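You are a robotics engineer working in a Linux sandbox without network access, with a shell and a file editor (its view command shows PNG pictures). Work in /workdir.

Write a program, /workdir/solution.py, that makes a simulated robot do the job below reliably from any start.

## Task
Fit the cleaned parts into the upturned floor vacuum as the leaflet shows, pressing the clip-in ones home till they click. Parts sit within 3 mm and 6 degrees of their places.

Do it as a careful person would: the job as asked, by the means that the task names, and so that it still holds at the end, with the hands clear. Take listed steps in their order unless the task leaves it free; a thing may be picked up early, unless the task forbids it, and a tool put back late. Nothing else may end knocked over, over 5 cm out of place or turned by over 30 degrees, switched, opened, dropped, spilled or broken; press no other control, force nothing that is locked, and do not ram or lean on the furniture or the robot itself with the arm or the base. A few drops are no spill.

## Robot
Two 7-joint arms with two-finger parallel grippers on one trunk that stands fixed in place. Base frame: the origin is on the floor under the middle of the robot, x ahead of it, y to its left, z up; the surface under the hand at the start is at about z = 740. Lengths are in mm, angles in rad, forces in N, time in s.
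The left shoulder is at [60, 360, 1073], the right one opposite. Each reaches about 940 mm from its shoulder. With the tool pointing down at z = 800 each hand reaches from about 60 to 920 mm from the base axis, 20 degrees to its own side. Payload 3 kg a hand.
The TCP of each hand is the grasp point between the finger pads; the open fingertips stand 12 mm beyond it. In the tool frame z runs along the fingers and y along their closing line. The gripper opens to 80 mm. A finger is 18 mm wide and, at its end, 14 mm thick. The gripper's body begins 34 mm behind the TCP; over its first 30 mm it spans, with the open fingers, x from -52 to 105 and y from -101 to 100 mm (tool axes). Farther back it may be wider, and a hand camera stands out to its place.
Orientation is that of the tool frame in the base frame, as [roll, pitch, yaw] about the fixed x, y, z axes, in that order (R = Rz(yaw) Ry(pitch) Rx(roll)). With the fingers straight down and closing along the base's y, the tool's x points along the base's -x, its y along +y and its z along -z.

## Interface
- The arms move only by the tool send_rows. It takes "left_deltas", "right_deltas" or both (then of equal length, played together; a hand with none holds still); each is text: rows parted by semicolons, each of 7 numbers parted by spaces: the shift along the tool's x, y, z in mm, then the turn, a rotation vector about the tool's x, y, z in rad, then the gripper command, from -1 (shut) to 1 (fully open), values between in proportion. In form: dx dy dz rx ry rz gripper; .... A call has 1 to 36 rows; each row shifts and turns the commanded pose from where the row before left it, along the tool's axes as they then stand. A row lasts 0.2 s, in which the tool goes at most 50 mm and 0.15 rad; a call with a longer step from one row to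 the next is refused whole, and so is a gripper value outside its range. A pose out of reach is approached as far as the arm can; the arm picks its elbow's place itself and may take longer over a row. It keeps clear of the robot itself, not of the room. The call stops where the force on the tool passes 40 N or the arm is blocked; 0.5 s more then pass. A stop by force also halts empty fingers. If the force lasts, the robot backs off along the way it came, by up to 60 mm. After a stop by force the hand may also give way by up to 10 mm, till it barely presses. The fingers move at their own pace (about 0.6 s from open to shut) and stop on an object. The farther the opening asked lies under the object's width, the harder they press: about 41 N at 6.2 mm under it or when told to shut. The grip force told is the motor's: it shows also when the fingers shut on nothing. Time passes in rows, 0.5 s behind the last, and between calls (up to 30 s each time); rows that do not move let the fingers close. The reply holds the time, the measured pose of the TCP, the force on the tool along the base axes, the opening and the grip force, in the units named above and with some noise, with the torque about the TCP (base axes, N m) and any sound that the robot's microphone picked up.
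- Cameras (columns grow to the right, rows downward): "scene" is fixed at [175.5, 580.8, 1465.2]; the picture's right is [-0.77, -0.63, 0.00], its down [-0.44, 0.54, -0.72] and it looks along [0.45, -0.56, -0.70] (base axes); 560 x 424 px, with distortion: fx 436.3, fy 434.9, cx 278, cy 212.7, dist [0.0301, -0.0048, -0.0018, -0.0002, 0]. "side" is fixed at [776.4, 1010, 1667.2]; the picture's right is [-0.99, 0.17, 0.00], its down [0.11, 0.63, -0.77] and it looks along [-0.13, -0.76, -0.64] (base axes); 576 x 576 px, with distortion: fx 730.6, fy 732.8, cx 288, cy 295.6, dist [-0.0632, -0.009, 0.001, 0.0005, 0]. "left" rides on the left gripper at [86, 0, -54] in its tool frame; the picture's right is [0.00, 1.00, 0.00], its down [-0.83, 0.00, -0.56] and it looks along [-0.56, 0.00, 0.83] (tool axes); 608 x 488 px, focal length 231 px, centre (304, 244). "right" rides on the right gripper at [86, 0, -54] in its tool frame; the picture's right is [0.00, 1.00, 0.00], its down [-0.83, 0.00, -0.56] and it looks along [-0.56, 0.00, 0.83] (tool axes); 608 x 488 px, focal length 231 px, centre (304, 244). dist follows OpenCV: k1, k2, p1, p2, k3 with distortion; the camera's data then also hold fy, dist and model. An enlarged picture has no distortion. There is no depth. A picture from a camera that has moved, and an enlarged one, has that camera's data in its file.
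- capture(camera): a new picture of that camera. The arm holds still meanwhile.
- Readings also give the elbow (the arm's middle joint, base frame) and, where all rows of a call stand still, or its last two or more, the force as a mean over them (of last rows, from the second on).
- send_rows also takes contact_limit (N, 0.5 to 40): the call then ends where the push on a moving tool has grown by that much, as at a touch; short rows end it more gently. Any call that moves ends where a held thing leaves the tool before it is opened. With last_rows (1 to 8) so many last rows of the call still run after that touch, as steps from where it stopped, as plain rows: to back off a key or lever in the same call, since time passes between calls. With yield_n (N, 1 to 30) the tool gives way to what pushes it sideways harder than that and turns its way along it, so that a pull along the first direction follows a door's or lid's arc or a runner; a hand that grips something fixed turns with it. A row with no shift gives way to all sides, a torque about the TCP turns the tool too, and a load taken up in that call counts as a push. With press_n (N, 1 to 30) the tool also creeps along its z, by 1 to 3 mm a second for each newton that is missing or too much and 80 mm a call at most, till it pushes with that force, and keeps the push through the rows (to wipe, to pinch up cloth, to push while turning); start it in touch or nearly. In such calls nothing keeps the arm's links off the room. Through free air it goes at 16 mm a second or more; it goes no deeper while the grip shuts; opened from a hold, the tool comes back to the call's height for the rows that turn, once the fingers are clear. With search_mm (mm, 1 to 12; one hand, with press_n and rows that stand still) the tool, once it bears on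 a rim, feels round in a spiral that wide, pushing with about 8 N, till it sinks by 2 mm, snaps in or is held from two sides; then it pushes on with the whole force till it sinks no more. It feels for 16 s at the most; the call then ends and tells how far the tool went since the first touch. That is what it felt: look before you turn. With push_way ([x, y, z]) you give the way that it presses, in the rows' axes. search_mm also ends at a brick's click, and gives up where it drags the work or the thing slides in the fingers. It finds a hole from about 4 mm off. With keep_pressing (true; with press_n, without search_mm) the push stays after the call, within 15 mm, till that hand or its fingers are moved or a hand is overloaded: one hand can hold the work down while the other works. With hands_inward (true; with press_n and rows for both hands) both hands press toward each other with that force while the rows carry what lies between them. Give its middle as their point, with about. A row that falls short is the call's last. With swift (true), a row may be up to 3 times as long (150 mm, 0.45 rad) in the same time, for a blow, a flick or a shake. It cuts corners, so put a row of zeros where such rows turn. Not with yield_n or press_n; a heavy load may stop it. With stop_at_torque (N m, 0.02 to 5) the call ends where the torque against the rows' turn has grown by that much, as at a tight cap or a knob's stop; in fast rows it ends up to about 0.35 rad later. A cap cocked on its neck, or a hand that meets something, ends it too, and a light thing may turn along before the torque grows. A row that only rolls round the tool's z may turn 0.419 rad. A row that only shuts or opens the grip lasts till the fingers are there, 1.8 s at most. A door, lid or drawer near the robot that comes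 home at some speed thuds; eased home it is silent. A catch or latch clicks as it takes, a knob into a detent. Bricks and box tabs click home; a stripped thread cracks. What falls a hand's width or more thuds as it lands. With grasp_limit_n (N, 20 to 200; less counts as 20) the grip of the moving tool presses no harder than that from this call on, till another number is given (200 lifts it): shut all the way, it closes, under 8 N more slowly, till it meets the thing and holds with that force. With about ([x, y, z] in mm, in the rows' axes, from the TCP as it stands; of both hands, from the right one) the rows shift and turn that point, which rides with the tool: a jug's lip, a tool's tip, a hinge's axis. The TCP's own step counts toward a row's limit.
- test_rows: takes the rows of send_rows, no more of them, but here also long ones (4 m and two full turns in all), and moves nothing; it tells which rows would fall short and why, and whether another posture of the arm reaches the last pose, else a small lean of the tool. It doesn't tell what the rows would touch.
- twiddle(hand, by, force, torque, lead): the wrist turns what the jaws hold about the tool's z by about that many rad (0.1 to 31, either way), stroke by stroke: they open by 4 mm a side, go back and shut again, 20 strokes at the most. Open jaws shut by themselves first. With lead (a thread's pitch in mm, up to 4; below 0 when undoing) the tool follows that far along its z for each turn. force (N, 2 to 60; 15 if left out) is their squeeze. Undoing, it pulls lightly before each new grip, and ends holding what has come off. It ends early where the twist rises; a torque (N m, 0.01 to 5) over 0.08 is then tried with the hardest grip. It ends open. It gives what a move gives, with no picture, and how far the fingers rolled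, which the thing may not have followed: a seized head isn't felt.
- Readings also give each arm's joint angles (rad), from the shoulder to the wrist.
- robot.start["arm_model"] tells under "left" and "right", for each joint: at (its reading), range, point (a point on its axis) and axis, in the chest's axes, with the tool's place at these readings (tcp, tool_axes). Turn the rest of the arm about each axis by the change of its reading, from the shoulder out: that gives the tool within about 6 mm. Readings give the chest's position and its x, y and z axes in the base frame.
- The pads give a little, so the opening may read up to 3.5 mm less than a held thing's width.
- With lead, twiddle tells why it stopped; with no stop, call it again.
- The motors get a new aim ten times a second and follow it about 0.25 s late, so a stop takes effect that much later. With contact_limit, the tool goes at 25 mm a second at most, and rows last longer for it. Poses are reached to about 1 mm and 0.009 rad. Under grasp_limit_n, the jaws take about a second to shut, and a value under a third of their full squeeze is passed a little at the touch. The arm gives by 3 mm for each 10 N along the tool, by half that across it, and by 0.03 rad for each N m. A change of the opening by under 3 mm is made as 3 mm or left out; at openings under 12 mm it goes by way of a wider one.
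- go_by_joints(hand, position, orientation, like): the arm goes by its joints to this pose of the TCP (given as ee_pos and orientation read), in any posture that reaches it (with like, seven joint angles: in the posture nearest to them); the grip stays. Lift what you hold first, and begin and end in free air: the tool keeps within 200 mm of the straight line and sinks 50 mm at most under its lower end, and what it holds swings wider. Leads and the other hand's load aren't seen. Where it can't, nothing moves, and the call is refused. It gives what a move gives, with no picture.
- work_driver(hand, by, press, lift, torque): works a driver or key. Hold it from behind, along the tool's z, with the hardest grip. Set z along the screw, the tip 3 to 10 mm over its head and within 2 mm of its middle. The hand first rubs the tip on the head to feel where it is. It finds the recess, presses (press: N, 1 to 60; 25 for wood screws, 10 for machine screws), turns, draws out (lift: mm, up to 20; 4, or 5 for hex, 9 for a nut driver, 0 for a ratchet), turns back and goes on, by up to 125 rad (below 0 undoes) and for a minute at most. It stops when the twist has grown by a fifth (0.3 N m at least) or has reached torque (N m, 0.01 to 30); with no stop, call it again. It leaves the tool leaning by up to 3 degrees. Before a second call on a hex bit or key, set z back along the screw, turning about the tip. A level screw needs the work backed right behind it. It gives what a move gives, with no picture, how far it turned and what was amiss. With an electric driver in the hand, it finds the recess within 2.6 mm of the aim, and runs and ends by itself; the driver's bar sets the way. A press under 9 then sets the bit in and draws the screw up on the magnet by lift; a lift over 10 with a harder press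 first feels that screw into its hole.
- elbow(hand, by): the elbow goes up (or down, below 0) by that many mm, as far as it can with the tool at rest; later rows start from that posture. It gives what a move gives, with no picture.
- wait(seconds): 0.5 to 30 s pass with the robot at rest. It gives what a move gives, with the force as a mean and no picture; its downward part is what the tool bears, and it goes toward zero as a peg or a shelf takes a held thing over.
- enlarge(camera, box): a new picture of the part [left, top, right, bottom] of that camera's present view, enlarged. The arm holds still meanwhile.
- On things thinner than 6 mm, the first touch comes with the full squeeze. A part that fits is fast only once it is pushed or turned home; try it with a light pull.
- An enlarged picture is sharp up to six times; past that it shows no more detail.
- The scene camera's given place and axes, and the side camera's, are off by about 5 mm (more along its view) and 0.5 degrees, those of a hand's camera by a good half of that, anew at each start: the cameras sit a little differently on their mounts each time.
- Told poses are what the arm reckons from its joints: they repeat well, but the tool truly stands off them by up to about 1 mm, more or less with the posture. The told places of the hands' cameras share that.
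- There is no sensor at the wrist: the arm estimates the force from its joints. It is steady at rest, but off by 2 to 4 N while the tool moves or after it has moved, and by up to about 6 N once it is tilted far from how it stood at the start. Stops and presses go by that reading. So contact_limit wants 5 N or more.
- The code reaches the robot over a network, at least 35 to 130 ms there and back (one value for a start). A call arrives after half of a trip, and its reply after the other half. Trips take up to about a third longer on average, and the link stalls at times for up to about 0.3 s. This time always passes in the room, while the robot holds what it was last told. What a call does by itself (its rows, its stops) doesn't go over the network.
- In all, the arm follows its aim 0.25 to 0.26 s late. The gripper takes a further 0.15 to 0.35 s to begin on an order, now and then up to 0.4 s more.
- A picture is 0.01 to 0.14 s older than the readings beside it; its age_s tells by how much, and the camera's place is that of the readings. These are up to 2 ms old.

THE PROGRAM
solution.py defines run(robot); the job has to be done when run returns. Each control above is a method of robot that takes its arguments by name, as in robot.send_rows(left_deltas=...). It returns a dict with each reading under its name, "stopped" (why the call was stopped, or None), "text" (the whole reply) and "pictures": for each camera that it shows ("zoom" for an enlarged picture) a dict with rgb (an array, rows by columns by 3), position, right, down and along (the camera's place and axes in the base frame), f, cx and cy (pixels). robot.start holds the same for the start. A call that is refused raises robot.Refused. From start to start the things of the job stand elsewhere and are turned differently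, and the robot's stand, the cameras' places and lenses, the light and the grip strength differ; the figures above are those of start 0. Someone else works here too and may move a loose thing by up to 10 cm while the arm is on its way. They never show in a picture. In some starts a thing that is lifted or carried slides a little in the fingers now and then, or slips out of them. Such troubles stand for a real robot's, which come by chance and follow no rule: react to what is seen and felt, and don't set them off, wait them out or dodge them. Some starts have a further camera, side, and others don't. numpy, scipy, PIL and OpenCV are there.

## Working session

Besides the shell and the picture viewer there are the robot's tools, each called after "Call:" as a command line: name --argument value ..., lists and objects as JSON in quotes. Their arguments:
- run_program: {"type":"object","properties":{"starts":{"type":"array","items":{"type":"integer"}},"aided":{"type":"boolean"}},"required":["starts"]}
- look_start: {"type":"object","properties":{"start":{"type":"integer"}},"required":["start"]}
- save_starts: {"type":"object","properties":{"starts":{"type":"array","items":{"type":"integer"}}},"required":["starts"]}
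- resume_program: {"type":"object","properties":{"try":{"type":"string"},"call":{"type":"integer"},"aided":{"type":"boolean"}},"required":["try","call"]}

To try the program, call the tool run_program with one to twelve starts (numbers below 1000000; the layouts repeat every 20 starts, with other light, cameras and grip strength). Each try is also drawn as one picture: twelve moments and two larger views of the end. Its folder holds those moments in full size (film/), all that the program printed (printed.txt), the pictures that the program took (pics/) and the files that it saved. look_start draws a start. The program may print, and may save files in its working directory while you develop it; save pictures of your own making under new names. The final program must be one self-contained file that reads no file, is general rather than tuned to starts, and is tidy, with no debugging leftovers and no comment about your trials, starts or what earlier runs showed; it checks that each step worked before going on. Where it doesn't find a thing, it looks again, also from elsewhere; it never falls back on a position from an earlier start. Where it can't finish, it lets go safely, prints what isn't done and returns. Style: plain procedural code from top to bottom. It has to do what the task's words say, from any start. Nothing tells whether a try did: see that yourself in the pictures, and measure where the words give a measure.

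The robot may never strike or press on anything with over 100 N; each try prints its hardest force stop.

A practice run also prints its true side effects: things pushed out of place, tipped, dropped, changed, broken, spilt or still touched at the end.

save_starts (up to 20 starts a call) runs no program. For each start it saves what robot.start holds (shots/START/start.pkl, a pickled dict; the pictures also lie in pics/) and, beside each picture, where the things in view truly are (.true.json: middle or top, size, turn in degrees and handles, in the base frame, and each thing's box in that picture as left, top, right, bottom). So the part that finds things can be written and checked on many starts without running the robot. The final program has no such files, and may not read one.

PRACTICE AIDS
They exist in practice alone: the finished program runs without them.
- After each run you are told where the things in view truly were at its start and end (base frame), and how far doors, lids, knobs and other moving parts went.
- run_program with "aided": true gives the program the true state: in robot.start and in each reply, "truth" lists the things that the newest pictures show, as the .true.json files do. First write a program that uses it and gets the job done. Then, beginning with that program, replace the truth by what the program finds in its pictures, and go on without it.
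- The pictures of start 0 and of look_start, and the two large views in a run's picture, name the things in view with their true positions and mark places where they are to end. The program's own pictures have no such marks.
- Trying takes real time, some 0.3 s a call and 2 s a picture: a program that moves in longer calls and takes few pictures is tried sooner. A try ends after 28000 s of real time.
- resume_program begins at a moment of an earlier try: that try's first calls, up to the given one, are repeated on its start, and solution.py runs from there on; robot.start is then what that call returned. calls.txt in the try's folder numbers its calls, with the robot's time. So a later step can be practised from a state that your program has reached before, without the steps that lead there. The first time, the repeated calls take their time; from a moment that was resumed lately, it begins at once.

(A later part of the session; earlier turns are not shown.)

```bash
cd /workdir && cat src/b_vision.py
```

```text
# ---------------------------------------------------------------- pictures

HUES = {"blue": (138, 20, 0.5), "teal": (179, 16, 0.25), "green": (214, 17, 0.5), "yellow": (279, 22, 0.5),
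        "orange": (326, 18, 0.45), "red": (357, 15, 0.45)}
MAT_CHROMA = np.array([-0.24, 0.20])


def ramp(value, low, high):
    return np.clip((value - low) / (high - low), 0, 1)


def log_colour(rgb):
    """Chroma (log red/green, log blue/green) and log brightness."""
    log = np.log(cv2.GaussianBlur(rgb, (0, 0), 0.8) + 4)
    return log[..., [0, 2]] - log[..., 1:2], log.mean(axis=2)


def colour_maps(chroma, light):
    """How surely each pixel has each colour; light is the log brightness over the mat's."""
    strength = np.linalg.norm(chroma, axis=2)
    hue = np.degrees(np.arctan2(chroma[..., 1], chroma[..., 0]))
    maps = {name: ramp(strength, least - 0.1, least + 0.1) * ramp(abs((hue - mid + 180) % 360 - 180), span + 5, span - 5)
            for name, (mid, span, least) in HUES.items()}
    plain = ramp(strength, 0.22, 0.12)
    maps["black"] = np.maximum(plain * ramp(light, 0.05, -0.3), ramp(strength, 0.5, 0.3) * ramp(light, -1.2, -1.7))
    maps["white"] = plain * ramp(light, -0.5, 0.1)
    maps["steel"] = plain
    maps["mat"] = ramp(np.linalg.norm(chroma - MAT_CHROMA, axis=2), 0.18, 0.1)
    return {name: image.astype(np.float32) for name, image in maps.items()}


def make_view(picture, hand, tool, gap):
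    """A picture with its colours sorted out; the mat in it sets the white balance and the brightness."""
    rgb = picture["rgb"].astype(np.float32)
    chroma, light = log_colour(rgb)
    cast, level = S["balance"].get(hand, (np.zeros(2), 4.45))
    mat = np.linalg.norm(chroma - cast - MAT_CHROMA, axis=2) < 0.12
    if mat.mean() > 0.08:
        if hand not in S["balance"]:
            cast = np.median(chroma[mat], axis=0) - MAT_CHROMA
        level = np.percentile(light[mat], 60)
        S["balance"][hand] = cast, level
    told = shift(*picture["position"])
    told[:3, :3] = Rotation.from_matrix(np.c_[picture["right"], picture["down"], picture["along"]]).as_matrix()
    view = {"rgb": rgb, "chroma": chroma - cast, "light": light - level, "colours": colour_maps(chroma - cast, light - level),
            "hand": hand, "tool": tool, "told": told, "f": picture["f"], "centre": np.array([picture["cx"], picture["cy"]]) - 0.5}
    view["open"] = cv2.erode(1 - silhouette(view, hand_pieces(tool, gap)), np.ones((7, 7)), borderValue=0)
    return view


def camera_of(view):
    return S["offset"][view["hand"]] @ view["told"] @ S["mount"][view["hand"]]


def project(view, points, camera=None):
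    seen = apply(inverse(camera_of(view) if camera is None else camera), points)
    return seen[..., :2] / np.maximum(seen[..., 2:], 5) * view["f"] + view["centre"]


def pixels_per_mm(view, point):
    return view["f"] / max(apply(inverse(camera_of(view)), point)[2], 20)


def sample(image, pixels, outside=0):
    pixels = pixels.astype(np.float32)
    return cv2.remap(image, pixels[..., 0], pixels[..., 1], cv2.INTER_LINEAR, borderValue=outside)


def fill(image, pixels, value):
    hull = cv2.convexHull(np.round(np.clip(pixels, -5000, 5000) * 8).astype(np.int32))
    cv2.fillConvexPoly(image, hull, value, shift=3)


def silhouette(view, pieces):
    mask = np.zeros(view["rgb"].shape[:2], np.uint8)
    for piece in pieces:
        fill(mask, project(view, piece), 1)
    return mask


def hand_pieces(tool, gap):
    pieces = [block(0, 0, 46, 210, -100, -33)]
    for side in (-1, 1):
        pieces += [block(0, side * (gap / 2 + 7), 20, 15, -11, 12),
                   np.vstack([block(0, side * (gap / 2 + 9), 21, 14, -11, -10),
                              block(0, side * (gap / 2 + 17), 24, 21, -38, -25)])]
    return [apply(tool, piece) for piece in pieces]


def open_pixels(view, hiding=()):
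    """1 where neither the hand itself nor one of the given convex pieces covers the picture."""
    return view["open"] & cv2.erode(1 - silhouette(view, hiding), np.ones((5, 5))) if len(hiding) else view["open"]


def pieces_at(kind, pose):
    return [apply(pose, corners) for _, corners in SHAPES[kind]]


# ---------------------------------------------------------------- fitting outlines to edges

def part_outline(view, kind, pose):
    """Points on a part's silhouette (in its own frame), their outward normals in the picture and their colours."""
    shape = SHAPES[kind]
    drawn = [project(view, corners).astype(np.float32) for corners in pieces_at(kind, pose)]
    spacing = max(3.0, 1.2 * pixels_per_mm(view, pose[:3, 3]))
    points, normals, colours = [], [], []
    for index, ((colour, corners), pixels) in enumerate(zip(shape, drawn)):
        a = cv2.convexHull(pixels, returnPoints=False)[:, 0]
        b = np.roll(a, -1)
        lengths = np.linalg.norm(pixels[b] - pixels[a], axis=1) + 1e-6
        ends = np.cumsum(lengths)
        run = np.arange(spacing / 2, ends[-1], max(spacing, ends[-1] / 400))
        i = np.searchsorted(ends, run)
        rest = ((ends[i] - run) / lengths[i])[:, None]
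        way = (pixels[b[i]] - pixels[a[i]]) / lengths[i, None]
        normal = np.c_[way[:, 1], -way[:, 0]]
        normal *= np.sign(np.sum((pixels[a[i]] - pixels.mean(axis=0)) * normal, axis=1))[:, None]
        spot = corners[a[i]] * rest + corners[b[i]] * (1 - rest)
        free = np.ones(view["rgb"].shape[:2], np.uint8)
        for other in drawn[:index] + drawn[index + 1:]:
            fill(free, other, 0)
        at = project(view, apply(pose, spot))
        keep = sample(free, np.stack([at, at + 3 * normal])).min(axis=0) > 0 if len(at) else []
        points += list(spot[keep])
        normals += list(normal[keep])
        colours += [colour] * int(np.sum(keep))
    return np.reshape(points, (-1, 3)), np.reshape(normals, (-1, 2)), np.array(colours)


def chassis_edges():
    """Points on the deck's rim and on its pockets' edges, with the way off the deck at each."""
    around = np.radians(np.arange(0, 360, 2.5))
    radial = np.c_[np.cos(around), np.sin(around), 0 * around]
    points, ways = [radial * CHASSIS_RADIUS, radial[::9] * 5.6 + [0, -113, 0]], [radial, -radial[::9]]
    for x, y, length, width, z in POCKETS:
        for side in (-1, 1):
            for across, reach, span in (([1, 0, 0], length, width), ([0, 1, 0], width, length)):
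                along = np.outer(np.arange(3 - span / 2, span / 2 - 2, 4), [across[1], across[0], 0])
                points.append([x, y, z] + side * reach / 2 * np.array(across) + along)
                ways.append(np.tile(-side * np.array(across), (len(along), 1)))
    points, ways = np.vstack(points), np.vstack(ways)
    notch = (abs(points[:, 0]) < 17) & (abs(abs(points[:, 1] + 64) - 16) < 1)
    return points[~notch], ways[~notch]


def chassis_outline(view, pose):
    points, ways = chassis_edges()
    at = project(view, apply(pose, points))
    along = project(view, apply(pose, points + 0.1 * np.cross(ways, [0, 0, 1]))) - at
    normals = np.c_[along[:, 1], -along[:, 0]] / (np.linalg.norm(along, axis=1)[:, None] + 1e-9)
    normals *= np.sign(np.sum((project(view, apply(pose, points + 0.1 * ways)) - at) * normals, axis=1))[:, None]
    return points, normals, np.full(len(points), "deck")


def find_edges(view, pixels, normals, colours, reach, band):
    """Along each normal, the offset (px) of the edge where the point's colour ends, and how clear it is."""
    steps = np.arange(-reach - band - 2, reach + band + 2.1, 0.5)
    line = pixels[:, None] + steps[:, None] * normals[:, None]
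    sideways = np.c_[-normals[:, 1], normals[:, 0]][:, None]
    profile = sum(sample(view["rgb"], line + k * sideways) for k in (-1.5, 0, 1.5)) / 3
    slope = 2 * gaussian_filter1d(profile, 1.6, axis=1, order=1) / np.sqrt(profile.mean(axis=2, keepdims=True) + 20)
    if colours[0] == "deck":
        steep, fits = -slope.mean(axis=2), 1.0
    else:
        member = np.zeros(line.shape[:2], np.float32)
        for colour in set(colours):
            member[colours == colour] = sample(view["colours"][colour], line[colours == colour])
        member = gaussian_filter1d(member, band, axis=1)
        fits = 0.15 + np.clip(np.roll(member, int(2 * band), axis=1) - np.roll(member, -int(2 * band), axis=1), 0, 1)
        steep = np.linalg.norm(slope, axis=2) / np.sqrt(3)
    peak = (steep >= np.roll(steep, 1, axis=1)) & (steep > np.roll(steep, -1, axis=1)) & (abs(steps) <= reach)
    clear = peak * np.clip(steep, 0, None) / (abs(steep) + 0.6) * fits
    rows = np.arange(len(pixels))
    best = np.clip(np.argmax(clear * np.exp(-(steps / reach) ** 2), axis=1), 1, len(steps) - 2)
    before, top, after = (steep[rows, best + k] for k in (-1, 0, 1))
    between = np.clip((before - after) / np.minimum(before - 2 * top + after, -1e-6), -1, 1) / 4
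    return steps[best] + between, clear[rows, best]


def fit_outline(views, kind, place, slack, reaches, hiding=()):
    """Finds the numbers q for which a thing's outline best lies on the edges in the views.

    place(q, view) gives the thing's pose and the camera's; slack says how far each number may stray from 0.
    Returns q, the share of the outline that has found an edge, and that share in the direction of q where it is least."""
    slack = np.r_[slack, 0.3]  # the last number lets the outline grow or shrink a little
    q = np.zeros(len(slack))
    masks = [open_pixels(view, hiding) for view in views]
    for reach in reaches:
        marks = []
        for view, mask in zip(views, masks):
            pose, camera = place(q[:-1], view)
            points, normals, colours = chassis_outline(view, pose) if kind == "chassis" else part_outline(view, kind, pose)
            if len(points) < 12:
                continue
            pixels = project(view, apply(pose, points), camera)
            seen = sample(mask, pixels[None])[0] > 0
            if seen.sum() < 12:
                continue
            scale = pixels_per_mm(view, apply(pose, points[seen]).mean(axis=0))
            offsets, clear = find_edges(view, pixels[seen], normals[seen], colours[seen],
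                                        max(2.0, reach * scale), max(1.5, 0.6 * scale))
            marks.append((view, points[seen], normals[seen], pixels[seen] + offsets[:, None] * normals[seen], scale, clear))
        if not marks:
            return q[:-1], 0.0, 0.0

        def misses(numbers):
            rows = []
            for view, points, normals, edge, scale, _ in marks:
                pose, camera = place(numbers[:-1], view)
                rows.append(np.sum((project(view, apply(pose, points), camera) - edge) * normals, axis=1) / scale)
            return np.concatenate(rows) + numbers[-1]

        clear = np.concatenate([mark[5] for mark in marks])
        grain = np.concatenate([np.full(len(mark[5]), 1 / mark[4]) for mark in marks])
        spread = np.maximum(reach / 4, 0.35 * grain)
        for _ in range(4):
            miss = misses(q)
            jacobian = np.stack([(misses(q + 0.01 * unit) - miss) / 0.01 for unit in np.eye(len(q))], axis=1)
            weight = clear / (1 + (miss / spread) ** 2) / (spread + 0.3) ** 2 / 4
            normal = jacobian.T @ (weight[:, None] * jacobian) + np.diag(slack ** -2)
            q = q - np.linalg.solve(normal, jacobian.T @ (weight * miss) + q / slack ** 2)
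    found = (abs(misses(q)) < 0.5 + 0.6 * grain) & (clear > 0.15)
    got, wanted = (rows.T @ rows + np.diag(4 * slack ** -2) for rows in (jacobian[found], jacobian))
    S['grown'] = q[-1]  #DEV
    return q[:-1], float(found.mean()), float(np.linalg.eigvals(np.linalg.solve(wanted, got)).real.min())


def fit_pose(views, kind, pose, slack, reaches, hiding=()):
    """Refines a pose; slack is for shifts along and turns about the base's axes through the thing's middle."""
    middle = pose[:3, 3] if kind == "chassis" else np.vstack(pieces_at(kind, pose)).mean(axis=0)

    def moved(q):
        return shift(*middle) @ nudge(q) @ shift(*-middle) @ pose

    q, *supports = fit_outline(views, kind, lambda q, view: (moved(q), camera_of(view)), slack, reaches, hiding)
    return moved(q), *supports
```

```bash
cd /workdir && cat src/c_find.py src/d_move.py
```

```text
# ---------------------------------------------------------------- finding things in a plan of the table

CELL, MAP_CORNER, MAP_CELLS = 2.0, np.array([100.0, -760.0]), (530, 760)
PLAN = np.stack(np.indices(MAP_CELLS), axis=-1) * CELL + MAP_CORNER
LEAFLET_DEPTH, LEAFLET_HEIGHT = 193, 265


def cells_of(points):
    return (points[..., :2] - MAP_CORNER) / CELL


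def disc(radius):
    return cv2.getStructuringElement(cv2.MORPH_ELLIPSE, (2 * int(round(radius / CELL)) + 1,) * 2)


def lay_flat(view, image, z):
    """An image of the view as it falls on the level z of the plan."""
    lens = np.array([[view["f"], 0, view["centre"][0]], [0, view["f"], view["centre"][1]], [0, 0, 1]])
    level = np.array([[0, CELL, MAP_CORNER[0]], [CELL, 0, MAP_CORNER[1]], [0, 0, z], [0, 0, 1]])
    return cv2.warpPerspective(image, lens @ inverse(camera_of(view))[:3] @ level, MAP_CELLS[::-1],
                               flags=cv2.INTER_LINEAR | cv2.WARP_INVERSE_MAP)


def plan_of(views, images, z, hiding=()):
    """The mean of the views' images on the level z; steep views count most."""
    total, weights = np.zeros((2, *MAP_CELLS), np.float32)
    for view, image in zip(views, images):
        eye = camera_of(view)[:3, 3]
        slant = np.hypot(PLAN[:, :1, 0] - eye[0], PLAN[:1, :, 1] - eye[1]) / max(eye[2] - z, 1)
        weight = lay_flat(view, open_pixels(view, hiding).astype(np.float32), z) * ramp(slant, 1.6, 0.3).astype(np.float32) ** 2
        total += weight * lay_flat(view, image, z)
        weights += weight
    return total / (weights + 0.01)


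def colour_plan(views, colour, z, hiding=()):
    return plan_of(views, [view["colours"][colour] for view in views], z, hiding)


def largest_patch(mask):
    _, labels, stats, _ = cv2.connectedComponentsWithStats(mask.astype(np.uint8))
    return labels == 1 + np.argmax(stats[1:, cv2.CC_STAT_AREA]) if len(stats) > 1 else labels > 0


def find_mat(views):
    seen = cv2.morphologyEx((colour_plan(views, "mat", S["table"]) > 0.5).astype(np.uint8), cv2.MORPH_OPEN, disc(8))
    seen = seen & largest_patch(cv2.dilate(seen, disc(50)))
    mat = np.zeros(MAP_CELLS, np.uint8)
    if seen.any():
        fill(mat, np.argwhere(seen)[:, ::-1], 1)
    return mat


def facing(views, point, count, hiding=()):
    """The views that show a point best."""
    rated = []
    for view in views:
        camera = camera_of(view)
        if sample(open_pixels(view, hiding), project(view, [[point]]))[0, 0]:
            rated.append((np.linalg.norm((point - camera[:3, 3]) * [2, 2, 1]), view))
    return [view for _, view in sorted(rated, key=lambda entry: entry[0])[:count]]


def find_chassis(views):
    """The chassis' pose from its round grey deck and the pattern of its pockets, or None."""
    z = S["table"] + DECK_HEIGHT
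    radius = np.hypot(*(np.indices((161, 161)) - 80)) * CELL
    inside, outside = abs(radius - CHASSIS_RADIUS + 10) < 7, abs(radius - CHASSIS_RADIUS - 12) < 7
    score = cv2.filter2D(colour_plan(views, "white", z), -1, inside / inside.sum() - outside / outside.sum()) * S["mat"]
    centre = shift(*PLAN.reshape(-1, 2)[np.argmax(score)], z)
    light = plan_of(views, [view["light"] for view in views], z)
    points, ways = chassis_edges()

    def contrast(pose):
        deck, off = (sample(light, cells_of(apply(pose, points + side * ways))[None, :, ::-1]) for side in (-3, 3))
        return -np.mean(np.clip(deck - off, -0.3, 0.3))

    views = facing(views, centre[:3, 3], 5)
    guesses = sorted((centre @ turn("z", yaw) for yaw in range(0, 360, 2)), key=contrast)
    other = next(pose for pose in guesses if angle_between(pose, guesses[0]) > 20)
    fits = [fit_pose(views, "chassis", pose, [6, 6, 6, .01, .01, 4], (7, 5, 3)) for pose in (guesses[0], other)]
    note("chassis found", score.max(), [(round(contrast(p), 3), round(s, 2)) for p, s, _ in fits])  #DEV
    pose, support, _ = max(fits, key=lambda fit: fit[1])
    return pose if score.max() > 0.4 and support > 0.45 else None


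def top_view(kind, pose):
    """A part seen from above: for each of its colours a template of the cells in that colour, and its usual height."""
    colours = sorted({colour for colour, _ in SHAPES[kind]} - {"steel"})
    pieces = sorted(zip(pieces_at(kind, pose), SHAPES[kind]), key=lambda entry: entry[0][:, 2].max())
    half = int(max(np.linalg.norm(corners[:, :2], axis=1).max() for corners, _ in pieces) / CELL) + 8
    labels, heights = np.zeros((2, 8 * half + 4, 8 * half + 4), np.float32)
    for corners, (colour, _) in pieces:
        pixels = corners[:, 1::-1] / CELL * 4 + 4 * half + 1.5
        fill(labels, pixels, colours.index(colour) + 1 if colour in colours else -1)
        fill(heights, pixels, float(corners[:, 2].max()))
    whole, *shares = (cv2.resize(mask.astype(np.float32), (2 * half + 1,) * 2, interpolation=cv2.INTER_AREA)
                      for mask in [labels != 0] + [labels == index + 1 for index in range(len(colours))])
    ring = cv2.dilate(whole, disc(12)) - cv2.dilate(whole, disc(2))
    weights = np.sqrt([share.sum() for share in shares])
    return ({colour: (share / share.sum() - ring / ring.sum()) * weight / weights.sum()
             for colour, share, weight in zip(colours, shares, weights) if weight > 1}, np.median(heights[labels != 0]))


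def guesses_for(views, kind, rest, floor, region, hiding):
    """The poses in a region of the plan at which a part, resting so on the level `floor`, matches the colours best."""
    templates, height = top_view(kind, rest)
    rows, columns = (slice(max(cells.min() - 50, 0), cells.max() + 50) for cells in np.nonzero(region))
    plans = {colour: colour_plan(views, colour, floor + height - 2, hiding)[rows, columns] for colour in templates}
    yaws = np.arange(0, 360, 10)
    scores = np.array([sum(cv2.filter2D(plans[colour], -1, template, borderType=cv2.BORDER_CONSTANT)
                           for colour, template in top_view(kind, turn("z", yaw) @ rest)[0].items() if colour in plans)
                       for yaw in yaws])
    best, places, poses = scores.max(axis=0) * region[rows, columns], PLAN[rows, columns], []
    while len(poses) < 4 and best.max() > 0.2:
        row, column = np.unravel_index(np.argmax(best), best.shape)
        poses.append(shift(*places[row, column], floor) @ turn("z", yaws[np.argmax(scores[:, row, column])]) @ rest)
        best[np.linalg.norm(places - places[row, column], axis=2) < 40] = 0
    return poses


def own_colours(view, kind):
    return np.max([view["colours"][colour] for colour, _ in SHAPES[kind] if colour != "steel"], axis=0)


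def likeness(view, kind, pose, hiding=()):
    """How far a part's colours fill its silhouette and end there: up to 1, or None if it is out of sight."""
    mask, shown = silhouette(view, pieces_at(kind, pose)), open_pixels(view, hiding) > 0
    if np.sum(shown & (mask > 0)) <= 0.3 * mask.sum() or mask.sum() < 30:
        return None
    distance = cv2.distanceTransform(1 - mask, cv2.DIST_L2, 3) / pixels_per_mm(view, pose[:3, 3])
    ring = shown & (distance > 2.5) & (distance < 9)
    rated = []
    for colour in {colour for colour, _ in SHAPES[kind]} - {"steel"}:
        area = shown & (silhouette(view, [apply(pose, corners) for name, corners in SHAPES[kind] if name == colour]) > 0)
        rated.append(view["colours"][colour][area].mean() if area.any() else 1.0)
    own = own_colours(view, kind)
    return float((own[shown & (mask > 0)].mean() - own[ring].sum() / max(ring.sum(), 1)) * ramp(min(rated), -0.1, 0.1))


def middle_of(kind, pose):
    return apply(pose, [0, 0, max(corners[:, 2].max() for _, corners in SHAPES[kind]) / 2])


def right_way_round(view, kind, pose):
    """Tells the cup's ends apart by its divider, and the filter's sides by its pleats."""
    def light(xs, ys, z):
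        grid = np.dstack([*np.meshgrid(xs, ys), np.full((len(ys), len(xs)), z)])
        return sample(view["light"], project(view, apply(pose, grid)))

    def ridge(x):
        profile = np.median(light(x + np.arange(-7, 7.1, 0.5), np.arange(-18, 19, 2), 44), axis=0)
        return np.max(profile[8:-8] - np.maximum(profile[:-16], profile[16:]))

    if kind == "cup" and ridge(-13.6) > ridge(13.6):
        return pose @ turn("z", 180)
    if kind == "filter":
        top = light(np.arange(-12, 12, 0.5), np.arange(-12, 12, 0.5), 35)
        if np.abs(np.diff(top.mean(axis=1))).mean() > np.abs(np.diff(top.mean(axis=0))).mean():
            return pose @ turn("z", 90)
    return pose


def refined(views, kind, pose, hiding=()):
    """A resting part's pose, made exact on the views, and how sure it is that the part is there."""
    pose = right_way_round(views[0], kind, fit_pose(views, kind, pose, [6, 6, .01, .01, .01, 8], (7, 5, 3), hiding)[0])
    pose, support, weakest = fit_pose(views, kind, pose, [3, 3, .1, .01, .01, 3], (3, 2, 1.2), hiding)
    rated = [value for value in (likeness(view, kind, pose, hiding) for view in views) if value is not None]
    return pose, np.mean(rated or [0]) * np.sqrt(support * weakest)


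def sightings(views, kind, floor, region, hiding):
    """Poses at which the views may show a part of this kind."""
    found = []
    for rest in resting_poses(kind):
        for pose in guesses_for(views, kind, rest, floor, region, hiding):
            near = facing(views, middle_of(kind, pose), 4, hiding)
            if near:
                pose, sure = refined(near, kind, pose, hiding)
                found.append({"kind": kind, "pose": pose, "sure": sure})
    return found


def footprint(pieces, margin=0):
    mask = np.zeros(MAP_CELLS, np.uint8)
    for piece in pieces:
        fill(mask, cells_of(piece)[:, ::-1], 1)
    return cv2.dilate(mask, disc(margin))


def table_pixels(view, tops):
    """1 where the line of sight reaches the mat, a known thing, or a wide smooth stretch of a neighbouring table."""
    chroma = cv2.blur(view["chroma"], (3, 3))
    smooth = np.hypot(*np.gradient(cv2.GaussianBlur(view["light"], (0, 0), 0.6))) < 0.016
    free = cv2.morphologyEx((view["colours"]["mat"] > 0.5).astype(np.uint8), cv2.MORPH_OPEN, np.ones((3, 3)))
    for colour, corners in tops:
        off = np.linalg.norm(chroma - colour, axis=2) / (0.05 + 0.25 * np.linalg.norm(colour))
        top = (smooth | (np.linalg.norm(colour) > 0.2)) & (off < 1) & silhouette(view, [corners])
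        _, labels, stats, _ = cv2.connectedComponentsWithStats(cv2.morphologyEx(top, cv2.MORPH_OPEN, disc(8)))
        free |= (labels > 0) & (stats[labels, cv2.CC_STAT_AREA] > 2500)
    for thing in S["things"]:
        shown = silhouette(view, pieces_at(thing["kind"], pose_of(thing)))
        free |= cv2.dilate(shown if "seat" in thing else shown & (own_colours(view, thing["kind"]) > 0.2), np.ones((5, 5)))
    return (free | silhouette(view, chassis_pieces())) & view["open"]


def add_leaflet(heights):
    """The widest hidden patch of the mat is the leaflet, which leans back from its foot."""
    patch = PLAN[largest_patch(cv2.morphologyEx((heights > 0) & cv2.erode(S["mat"], disc(12)), cv2.MORPH_OPEN, disc(24)))]
    if len(patch) < 2000:
        return
    edge = np.array([(patch[patch[:, 1] == y, 0].min(), y) for y in np.unique(patch[:, 1])])
    ways = [turn("z", yaw)[:2, :2] for yaw in np.arange(-30, 30.1, 0.5)]
    way = min(ways, key=lambda way: np.subtract(*np.percentile(edge @ way[:, 0], [55, 10])))
    depth, across = (edge @ way).T
    foot = np.percentile(depth, 25)
    low, high = np.percentile(across[depth < foot + 20], [0, 100])
    depth, across = np.moveaxis(PLAN @ way, -1, 0)
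    behind = (depth > foot - 10) & (across > low - 10) & (across < high + 10)
    heights[behind] = LEAFLET_HEIGHT * ramp(depth[behind], foot - 4, foot - 4 + LEAFLET_DEPTH)
    note("leaflet", foot, low, high, heading(way[:, 0]))  #DEV


def map_clutter(views):
    """The height of all else on the tables: each column of the plan is solid up to the first free line of sight."""
    (front, right), (back, left) = PLAN[S["mat"] > 0].min(axis=0), PLAN[S["mat"] > 0].max(axis=0)
    chroma = np.dstack([plan_of(views, [view["chroma"][..., k] for view in views], S["table"]) for k in (0, 1)])
    tops = []
    for edge, side in ((right, -1), (left, 1)):
        inward, beyond = PLAN[..., 0] - front, side * (PLAN[..., 1] - edge)
        border = (np.minimum(inward, beyond) > 8) & (np.minimum(inward, beyond) < 22) & (np.maximum(inward, beyond) < 300)
        corners = block((front + back) / 2, edge + side * 200, back - front, 410, S["table"], S["table"])
        tops += [(np.median(chroma[border], axis=0), corners)] if border.any() else []
    clear = [255 * table_pixels(view, tops) for view in views]
    S['clear'] = clear  #DEV
    heights, solid = np.zeros(MAP_CELLS, np.float32), np.ones(MAP_CELLS, bool)
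    for level in range(0, 280, 8):
        for view, free in zip(views, clear):
            solid &= lay_flat(view, free, S["table"] + level) < 200
        heights[solid] = level + 8
    heights = cv2.morphologyEx(heights, cv2.MORPH_OPEN, disc(6))
    heights[PLAN[..., 0] < front + 16] = 0
    add_leaflet(heights)
    heights[PLAN[..., 0] > back] = 700
    return heights


# ---------------------------------------------------------------- the arms

def call(control, **arguments):
    reply = getattr(S["robot"], control)(**arguments)
    if "left_ee_pos" in reply and control != "test_rows":
        S["now"] = reply
        S["snaps"] += any(sound in str(reply.get("heard")) for sound in ("snap", "click"))
    trace(control, arguments, reply)  #DEV
    return reply


def tool_of(hand):
    pose = shift(*S["now"][hand + "_ee_pos"])
    pose[:3, :3] = Rotation.from_euler("xyz", S["now"][hand + "_orientation"]).as_matrix()
    return pose


def gap_of(hand):
    return S["now"][hand + "_finger_gap"]


def unit(vector):
    return vector / (np.linalg.norm(vector) + 1e-9)


def heading(vector):
    return np.degrees(np.arctan2(vector[1], vector[0]))


def wrapped(degrees, middle=0.0):
    return (degrees - middle + 180) % 360 - 180 + middle


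def raised(pose, height):
    return shift(z=height) @ pose


def posture(hand, pose):
    """Estimates how the arm stands at a tool pose: points on its axis, the tool's unwound yaw, and the strain."""
    shoulder, axis = S["shoulder"][hand], pose[:3, 2]
    flange = pose[:3, 3] - 207 * axis
    forearm = radial = unit((flange - shoulder) * [1, 1, 0])
    for _ in range(4):
        out = unit(forearm - (forearm @ axis) * axis)
        wrist = flange - 88 * out
        span = np.linalg.norm(wrist - shoulder)
        way = (wrist - shoulder) / span
        slant = np.arccos(np.clip((span ** 2 + 393 ** 2 - 327 ** 2) / (2 * span * 393), -1, 1)) + 0.21
        forearm = np.cos(slant) * way - np.sin(slant) * unit([0, 0, 1] - way[2] * way)
    middle = -45 if hand == "left" else 45
    roll = wrapped(np.degrees(np.arctan2(-pose[:3, 1] @ out, -pose[:3, 0] @ out)), middle)
    bend = np.degrees(np.arccos(np.clip(forearm @ axis, -1, 1))) * np.sign(out @ radial)
    margins = np.array([(712 - span) / 50, (span - 225) / 90, (158 - abs(roll - middle)) / 30, (bend - 12) / 20])
    strain = np.sum(np.clip(1 - margins, 0, None) ** 2) * 3 if margins.min() > 0 else np.inf
    yaw = wrapped(heading(pose[:3, 1]) - 90, heading(out) + roll)
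    return np.array([flange, wrist, wrist - 90 * forearm, wrist - 180 * forearm]), yaw, strain


def between(hand, start, goal, step=45.0, sweep=7.5):
    """Poses from start to goal in even steps, turning the way round that the wrist allows."""
    first, last = posture(hand, start)[1], posture(hand, goal)[1]
    if angle_between(start, goal) < 20:
        last = wrapped(last, first)
    lean = turn("z", -first)[:3, :3] @ start[:3, :3]
    tilt = Rotation.from_matrix(lean.T @ turn("z", -last)[:3, :3] @ goal[:3, :3]).as_rotvec()
    way = goal[:3, 3] - start[:3, 3]
    count = int(max(np.linalg.norm(way) / step, (abs(last - first) + np.degrees(np.linalg.norm(tilt))) / sweep)) + 1
    poses = []
    for share in np.arange(1, count + 1) / count:
        pose = shift(*(start[:3, 3] + share * way)) @ turn("z", first + share * (last - first))
        pose[:3, :3] = pose[:3, :3] @ lean @ Rotation.from_rotvec(share * tilt).as_matrix()
        poses.append(pose)
    return poses


def rows_along(hand, goals, step=45.0, sweep=7.5):
    poses = [tool_of(hand)]
    for goal in goals:
        poses += between(hand, poses[-1], goal, step, sweep)
    moves = [inverse(a) @ b for a, b in zip(poses, poses[1:])]
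    return [np.r_[move[:3, 3], Rotation.from_matrix(move[:3, :3]).as_rotvec()] for move in moves]


def deltas(hand, rows):
    grip = S["opening"][hand] / 40 - 1
    return {hand + "_deltas": ";".join(" ".join(f"{value:.5f}" for value in (*row, grip)) for row in rows)}


def in_reach(hand, goals):
    try:
        reply = call("test_rows", **deltas(hand, rows_along(hand, goals, 400, 50)))
    except S["robot"].Refused:
        return False
    return "fall short" not in reply["text"]


def move(hand, *goals, step=45.0, **options):
    """Goes through the goals in straight lines. Returns why it stopped early, or None."""
    rows = rows_along(hand, goals, step) + [np.zeros(6)]
    for first in range(0, len(rows), 36):
        stopped = call("send_rows", **deltas(hand, rows[first:first + 36]), **options)["stopped"]
        if stopped:
            return stopped
    return None


def set_opening(hand, opening):
    S["opening"][hand] = float(np.clip(opening, 0, 80))
    call("send_rows", **deltas(hand, [np.zeros(6)] * 3))


def look(hand, points=None):
    """A view from the hand's camera, enlarged to the given points where that makes it sharper."""
    tool, box = tool_of(hand), None
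    if points is not None:
        pixels = project(S["lens"][hand], points, tool @ S["lens"][hand]["on_tool"] @ S["mount"][hand])
        size = S["lens"][hand]["size"]
        low, high = np.clip(pixels.min(axis=0), 0, size), np.clip(pixels.max(axis=0), 0, size)
        half = size / 2 * np.clip(np.max((high - low + 12) / size), 1 / 6, 1)
        middle = np.clip((low + high) / 2, half, size - half)
        if half[0] < 0.45 * size[0]:
            box = [int(round(value)) for value in (*(middle - half), *(middle + half))]
    picture = call("enlarge", camera=hand, box=box)["pictures"]["zoom"] if box else call("capture", camera=hand)["pictures"][hand]
    record(picture, hand, tool, gap_of(hand))  #DEV
    return make_view(picture, hand, tool, gap_of(hand))
```

```bash
cd /workdir && cat src/e_plan.py
```

```text
# ---------------------------------------------------------------- room for the hand

def skin(x, y, z, step):
    """Points all over the faces of the box with the given ranges."""
    axes = [np.linspace(low, high, int((high - low) / step) + 2) for low, high in (x, y, z)]
    points = np.stack(np.meshgrid(*axes), axis=-1).reshape(-1, 3)
    return points[np.any((points == points.min(axis=0)) | (points == points.max(axis=0)), axis=1)]


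FINGER = np.vstack([skin((-9, 9), (0, 14), (-8, 12), 4), skin((-10, 10), (0, 21), (-20, -8), 5),
                    skin((-12, 12), (0, 28), (-34, -20), 5)])
HAND_BODY = np.vstack([skin((-21, 21), (-104, 104), (-112, -34), 11), skin((-52, -28), (-16, 16), (-86, -48), 11),
                       skin((-44, 44), (-98, 44), (-160, -112), 14), skin((28, 73), (-8, 8), (-104, -74), 12),
                       apply(shift(91, 0, -70) @ turn("y", -34), skin((-14, 14), (-13, 13), (-13, 13), 9))])
ARM_LINK = lathe((1, -65), (33, -56), (56, -33), (65, 0), sides=16)


def chassis_pieces():
    posts = [block(x, -78, 8, 8, 0, 8) for x in (-82, 82)]
    return [apply(S["chassis"], piece) for piece in [lathe((CHASSIS_RADIUS, -DECK_HEIGHT), (CHASSIS_RADIUS, 0))] + posts]


def pose_of(thing):
    return S["chassis"] @ thing["seat"] if "seat" in thing else thing["pose"]


def height_maps(without=None):
    """The height of all that stands on the table, widened a little for the fingers and more for the rest."""
    known = np.full(MAP_CELLS, S["table"], np.float32)
    pieces = chassis_pieces() + [piece for thing in S["things"] if thing is not without
                                 for piece in pieces_at(thing["kind"], pose_of(thing))]
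    for piece in sorted(pieces, key=lambda corners: corners[:, 2].max()):
        fill(known, cells_of(piece)[:, ::-1], float(piece[:, 2].max()))
    heights = np.maximum(known, S["table"] + S["clutter"])
    maps = {name: cv2.dilate(heights, disc(radius)) for name, radius in (("fingers", 2), ("body", 6), ("ease", 16))}
    return dict(maps, travel=np.maximum(maps["body"], S["table"] + 45))


def headroom(heights, points):
    cells = np.clip(np.round(cells_of(points)).astype(int), 0, np.array(MAP_CELLS) - 1)
    return float(np.min(points[:, 2] - heights[cells[:, 0], cells[:, 1]]))


def finger_points(pose, opening):
    one = FINGER + [0, opening / 2, 0]
    return apply(pose, np.vstack([one, one * [1, -1, 1]]))


def body_points(pose, joints):
    return np.vstack([apply(pose, HAND_BODY)] + [ARM_LINK + joint for joint in joints])


def routes(hand, start, goal, maps, load=None):
    """Ways to the goal, the best first: up just as far as things demand, across, and down."""
    middle = (start[:3, 3] + goal[:3, 3]) / 2
    inward = unit((S["shoulder"][hand] - middle) * [1, 1, 0])
    found = []
    for detour in (0, 70, 150, -100):
        level = [raised(pose, -pose[2, 3]) for pose in (start, goal)]
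        poses = [level[0]] + between(hand, *level, 20, 8)
        bulge = np.minimum(1, 3 * np.minimum(np.linspace(0, 1, len(poses)), np.linspace(1, 0, len(poses))))
        poses = [shift(*(detour * share * inward)) @ pose for pose, share in zip(poses, bulge)]
        height = min(start[2, 3], goal[2, 3])
        for pose in poses:
            pose = raised(pose, height)
            points = [body_points(pose, posture(hand, pose)[0]), finger_points(pose, S["opening"][hand])]
            points += [] if load is None else [apply(pose, load)]
            height += max(0, 14 - headroom(maps["travel"], np.vstack(points)))
        third = len(poses) // 3
        corners = [raised(pose, height) for pose in (poses[0], poses[third], poses[-1 - third], poses[-1])]
        strain = max(min(posture(hand, raised(pose, height))[2], 100) for pose in poses)
        found.append((height + abs(detour) / 4 + 3 * strain, corners + [goal]))
    return [way for _, way in sorted(found, key=lambda entry: entry[0])]


# ---------------------------------------------------------------- choosing grasps

def from_above(x, y, tips, closing, width, cost=0.0, pitches=(0, -15, 15, 30)):
    """Grasps of a standing part, with the fingertips reaching down to the height `tips`."""
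    grasps = []
    for flip in (0, 180):
        for pitch in pitches:
            sine, cosine = np.sin(np.radians(pitch)), np.cos(np.radians(pitch))
            pose = (shift(x, y, tips) @ turn("z", closing + flip) @ shift(7 * sine, 0, 12 * cosine + 9 * abs(sine))
                    @ turn("y", pitch) @ DOWN)
            grasps.append({"pose": pose, "width": width, "cost": cost + abs(pitch) / 10})
    return grasps


def from_the_side(x, z, width):
    """Grasps that close along a part's y and lean between its top and the side that is up while it lies."""
    return [{"pose": shift(-x, 0, z) @ turn("y", -lean) @ turn("z", flip) @ DOWN, "width": width, "cost": 0.0}
            for lean in (33, 37, 45, 53, 57, 90) for flip in (0, 180)]


def along_length(tips, width, offsets, y=0.0):
    return [grasp for x in offsets for grasp in from_above(x, y, tips, 0, width, abs(x) / 8)]


ROLLER_GRASPS = along_length(9.5, 26, (0, -18, 18)) + [
    grasp for x in (-69.5, 69.5) for tips in (16, 20) for grasp in from_above(x, 0, tips, 0, 28, tips / 2 - 2, (0,))]
GRASPS = {
    "battery": along_length(11, 30, (0, -14, 14)) + from_above(0, 0, 11, 90, 72, 3),
    "cover": from_above(0, 0, 5, 0, 12) + from_above(0, 0, 5, 90, 36, 1),
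    "rubber roller": ROLLER_GRASPS,
    "bristle roller": ROLLER_GRASPS,
    "guard": along_length(4, 10, (0, -10, 10), -36) + along_length(4, 10, (0, -10, 10), 36),
    "cup": along_length(32, 50, (0, -18, 18)) + from_above(13.6, 0, 30, 90, 2.6, 4),
    "filter": from_above(0, 0, 25, 0, 42) + from_above(0, 0, 25, 90, 39),
    "lid": along_length(4.5, 50, (0, -16, 16)),
    "wheel": from_above(0, 0, 38, 90, 17) + from_the_side(8, 24, 76)
    + [{"pose": shift(-4, 0, 30.3) @ turn("y", -90) @ turn("z", flip) @ DOWN, "width": 60.6, "cost": 2.0} for flip in (90, 270)],
    "brush": [dict(grasp, pose=turn("z", arm) @ grasp["pose"]) for arm in (0, 120, 240)
              for grasp in from_above(6.5, 0, 3.5, 0, 24)],
    "caster": from_the_side(5.5, 26, 24),
}
# Where the fingertips press on a part: the height of its top, and the ways and widths of the opening.
PRESSES = {kind: [press for closing in closings for press in from_above(0, 0, top, closing, width, 0, (0,))]
           for kind, top, closings, width in (
               ("battery", 20.6, (0, 90), 0), ("cover", 14, (0, 90), 0), ("rubber roller", 26.3, (0, 90), 0),
               ("bristle roller", 26.3, (0, 90), 0), ("guard", 12, (0,), 58), ("cup", 44, (0,), 36), ("filter", 35.5, (0, 90), 0),
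               ("lid", 12, (0, 90), 0), ("wheel", 59.7, (0, 90), 0), ("brush", 16, (0, 60, 120), 0), ("caster", 35, (0, 60, 120), 0))}
# How far above its seat a part begins to enter it, and how far it may slide down once it is let go.
ENTRY = {"battery": 21.5, "cover": 3, "rubber roller": 24, "bristle roller": 24, "guard": 3, "cup": 35.5, "filter": 41.6,
         "lid": 4, "wheel": 34, "brush": 8, "caster": 13}
MOST_FALL = {"battery": 17, "cover": 2, "rubber roller": 20, "bristle roller": 20, "guard": 1.5, "cup": 8, "filter": 20,
             "lid": 2, "wheel": 9, "brush": 2, "caster": 5}
CLIP_IN = ("cover", "guard", "lid", "wheel", "brush", "caster")


def opening_for(grasp, spare):
    return min(grasp["width"] + 2 * spare, 80)


def grasp_cost(hand, kind, grasp, pose, maps, seated):
    """How awkward it is to hold a part so at this pose, and by how much the hand has to stop short of a seat."""
    tool = pose @ grasp["pose"]
    if tool[2, 2] > -0.5 or abs(tool[2, 1]) > 0.2:
        return np.inf, 0.0
    fingers = finger_points(tool, opening_for(grasp, 3 if seated else 5))
    short = max(0.0, 1 - headroom(maps["fingers"], fingers))
    if short > (MOST_FALL[kind] if seated else 0):
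        return np.inf, 0.0
    tool = raised(tool, short)
    joints, _, strain = posture(hand, tool)
    body = body_points(tool, joints)
    if strain == np.inf or headroom(maps["body"], body) < 4:
        return np.inf, 0.0
    crowding = np.clip(12 - headroom(maps["ease"], body), 0, 12) / 4
    crowding += 0 if seated else 2 * (headroom(maps["body"], fingers) < 1)
    return strain + crowding + grasp["cost"] / 2 + short / 5, short


def resting_poses(kind):
    """How a part can rest on the table, with its middle over the origin."""
    poses = []
    for lean in [np.eye(4)] * (kind != "caster") + [turn("y", 90)] * (kind in ("wheel", "caster")):
        corners = np.vstack(pieces_at(kind, lean))
        middle = (corners.min(axis=0) + corners.max(axis=0)) / 2 if lean[2, 2] < 0.5 else np.zeros(3)
        poses.append(shift(-middle[0], -middle[1], -corners[:, 2].min()) @ lean)
    return poses


def free_spots(maps, near):
    """Roomy places on the mat, the handiest first."""
    room = cv2.distanceTransform((maps["fingers"] < S["table"] + 3).astype(np.uint8), cv2.DIST_L2, 5) * CELL
    inland = cv2.distanceTransform(S["mat"], cv2.DIST_L2, 5) * CELL
    reach = np.min([abs(np.linalg.norm(PLAN - S["shoulder"][hand][:2], axis=2) - 520) for hand in HANDS], axis=0)
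    score = np.minimum(room, 150) - np.clip(reach - 60, 0, None) / 2 - np.linalg.norm(PLAN - near[:2], axis=2) / 10
    score[(inland < 65) | (room < 45)] = -np.inf
    spots = []
    while len(spots) < 5 and score.max() > -np.inf:
        spots.append(PLAN.reshape(-1, 2)[np.argmax(score)])
        score[np.linalg.norm(PLAN - spots[-1], axis=2) < 90] = -np.inf
    return spots


def transfers(thing, seats, stopovers):
    """The first moves of the ways that bring a part to one of the seats or, with no seats, to a free spot."""
    kind, maps = thing["kind"], height_maps(thing)
    holds = [(hand, grasp) for hand in HANDS for grasp in GRASPS[kind]]
    stops = []
    for spot in free_spots(maps if seats else height_maps(), thing["pose"][:3, 3]) if stopovers else []:
        for rest in resting_poses(kind):
            for yaw in range(0, 360, 30):
                stop = shift(*spot, S["table"]) @ turn("z", yaw) @ rest
                if headroom(maps["body"], apply(stop, outline_points(kind))) > -2:
                    stops.append(stop)
    poses = [thing["pose"]] + seats + stops
    table = np.array([[grasp_cost(hand, kind, grasp, pose, maps, 1 <= index <= len(seats)) for hand, grasp in holds]
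                      for index, pose in enumerate(poses)])
    cost = table[..., 0]
    legs = np.min(cost[:, None] + cost[None], axis=2) + 10
    onward = np.array([np.inf] + [0.0] * len(seats) + [np.inf if seats else 0.0] * len(stops))
    for _ in range(3):
        onward[1:] = np.minimum(onward, np.min(legs + onward, axis=1))[1:]
    bias = [0.5 * (hand != S["active"]) + 4 * S["failed"].count((hand, id(grasp))) for hand, grasp in holds]
    total = cost[0] + cost + onward[:, None] + bias
    return [{"thing": thing, "hand": holds[hold][0], "grasp": holds[hold][1], "goal": poses[index],
             "seated": index <= len(seats), "cost": total[index, hold]}
            for index, hold in zip(*np.unravel_index(np.argsort(total, axis=None)[:30], total.shape))
            if total[index, hold] < np.inf]


def outline_points(kind):
    """Points all over the boxes round a part's pieces."""
    return np.vstack([skin(*zip(corners.min(axis=0), corners.max(axis=0)), 8) for _, corners in SHAPES[kind]])
```

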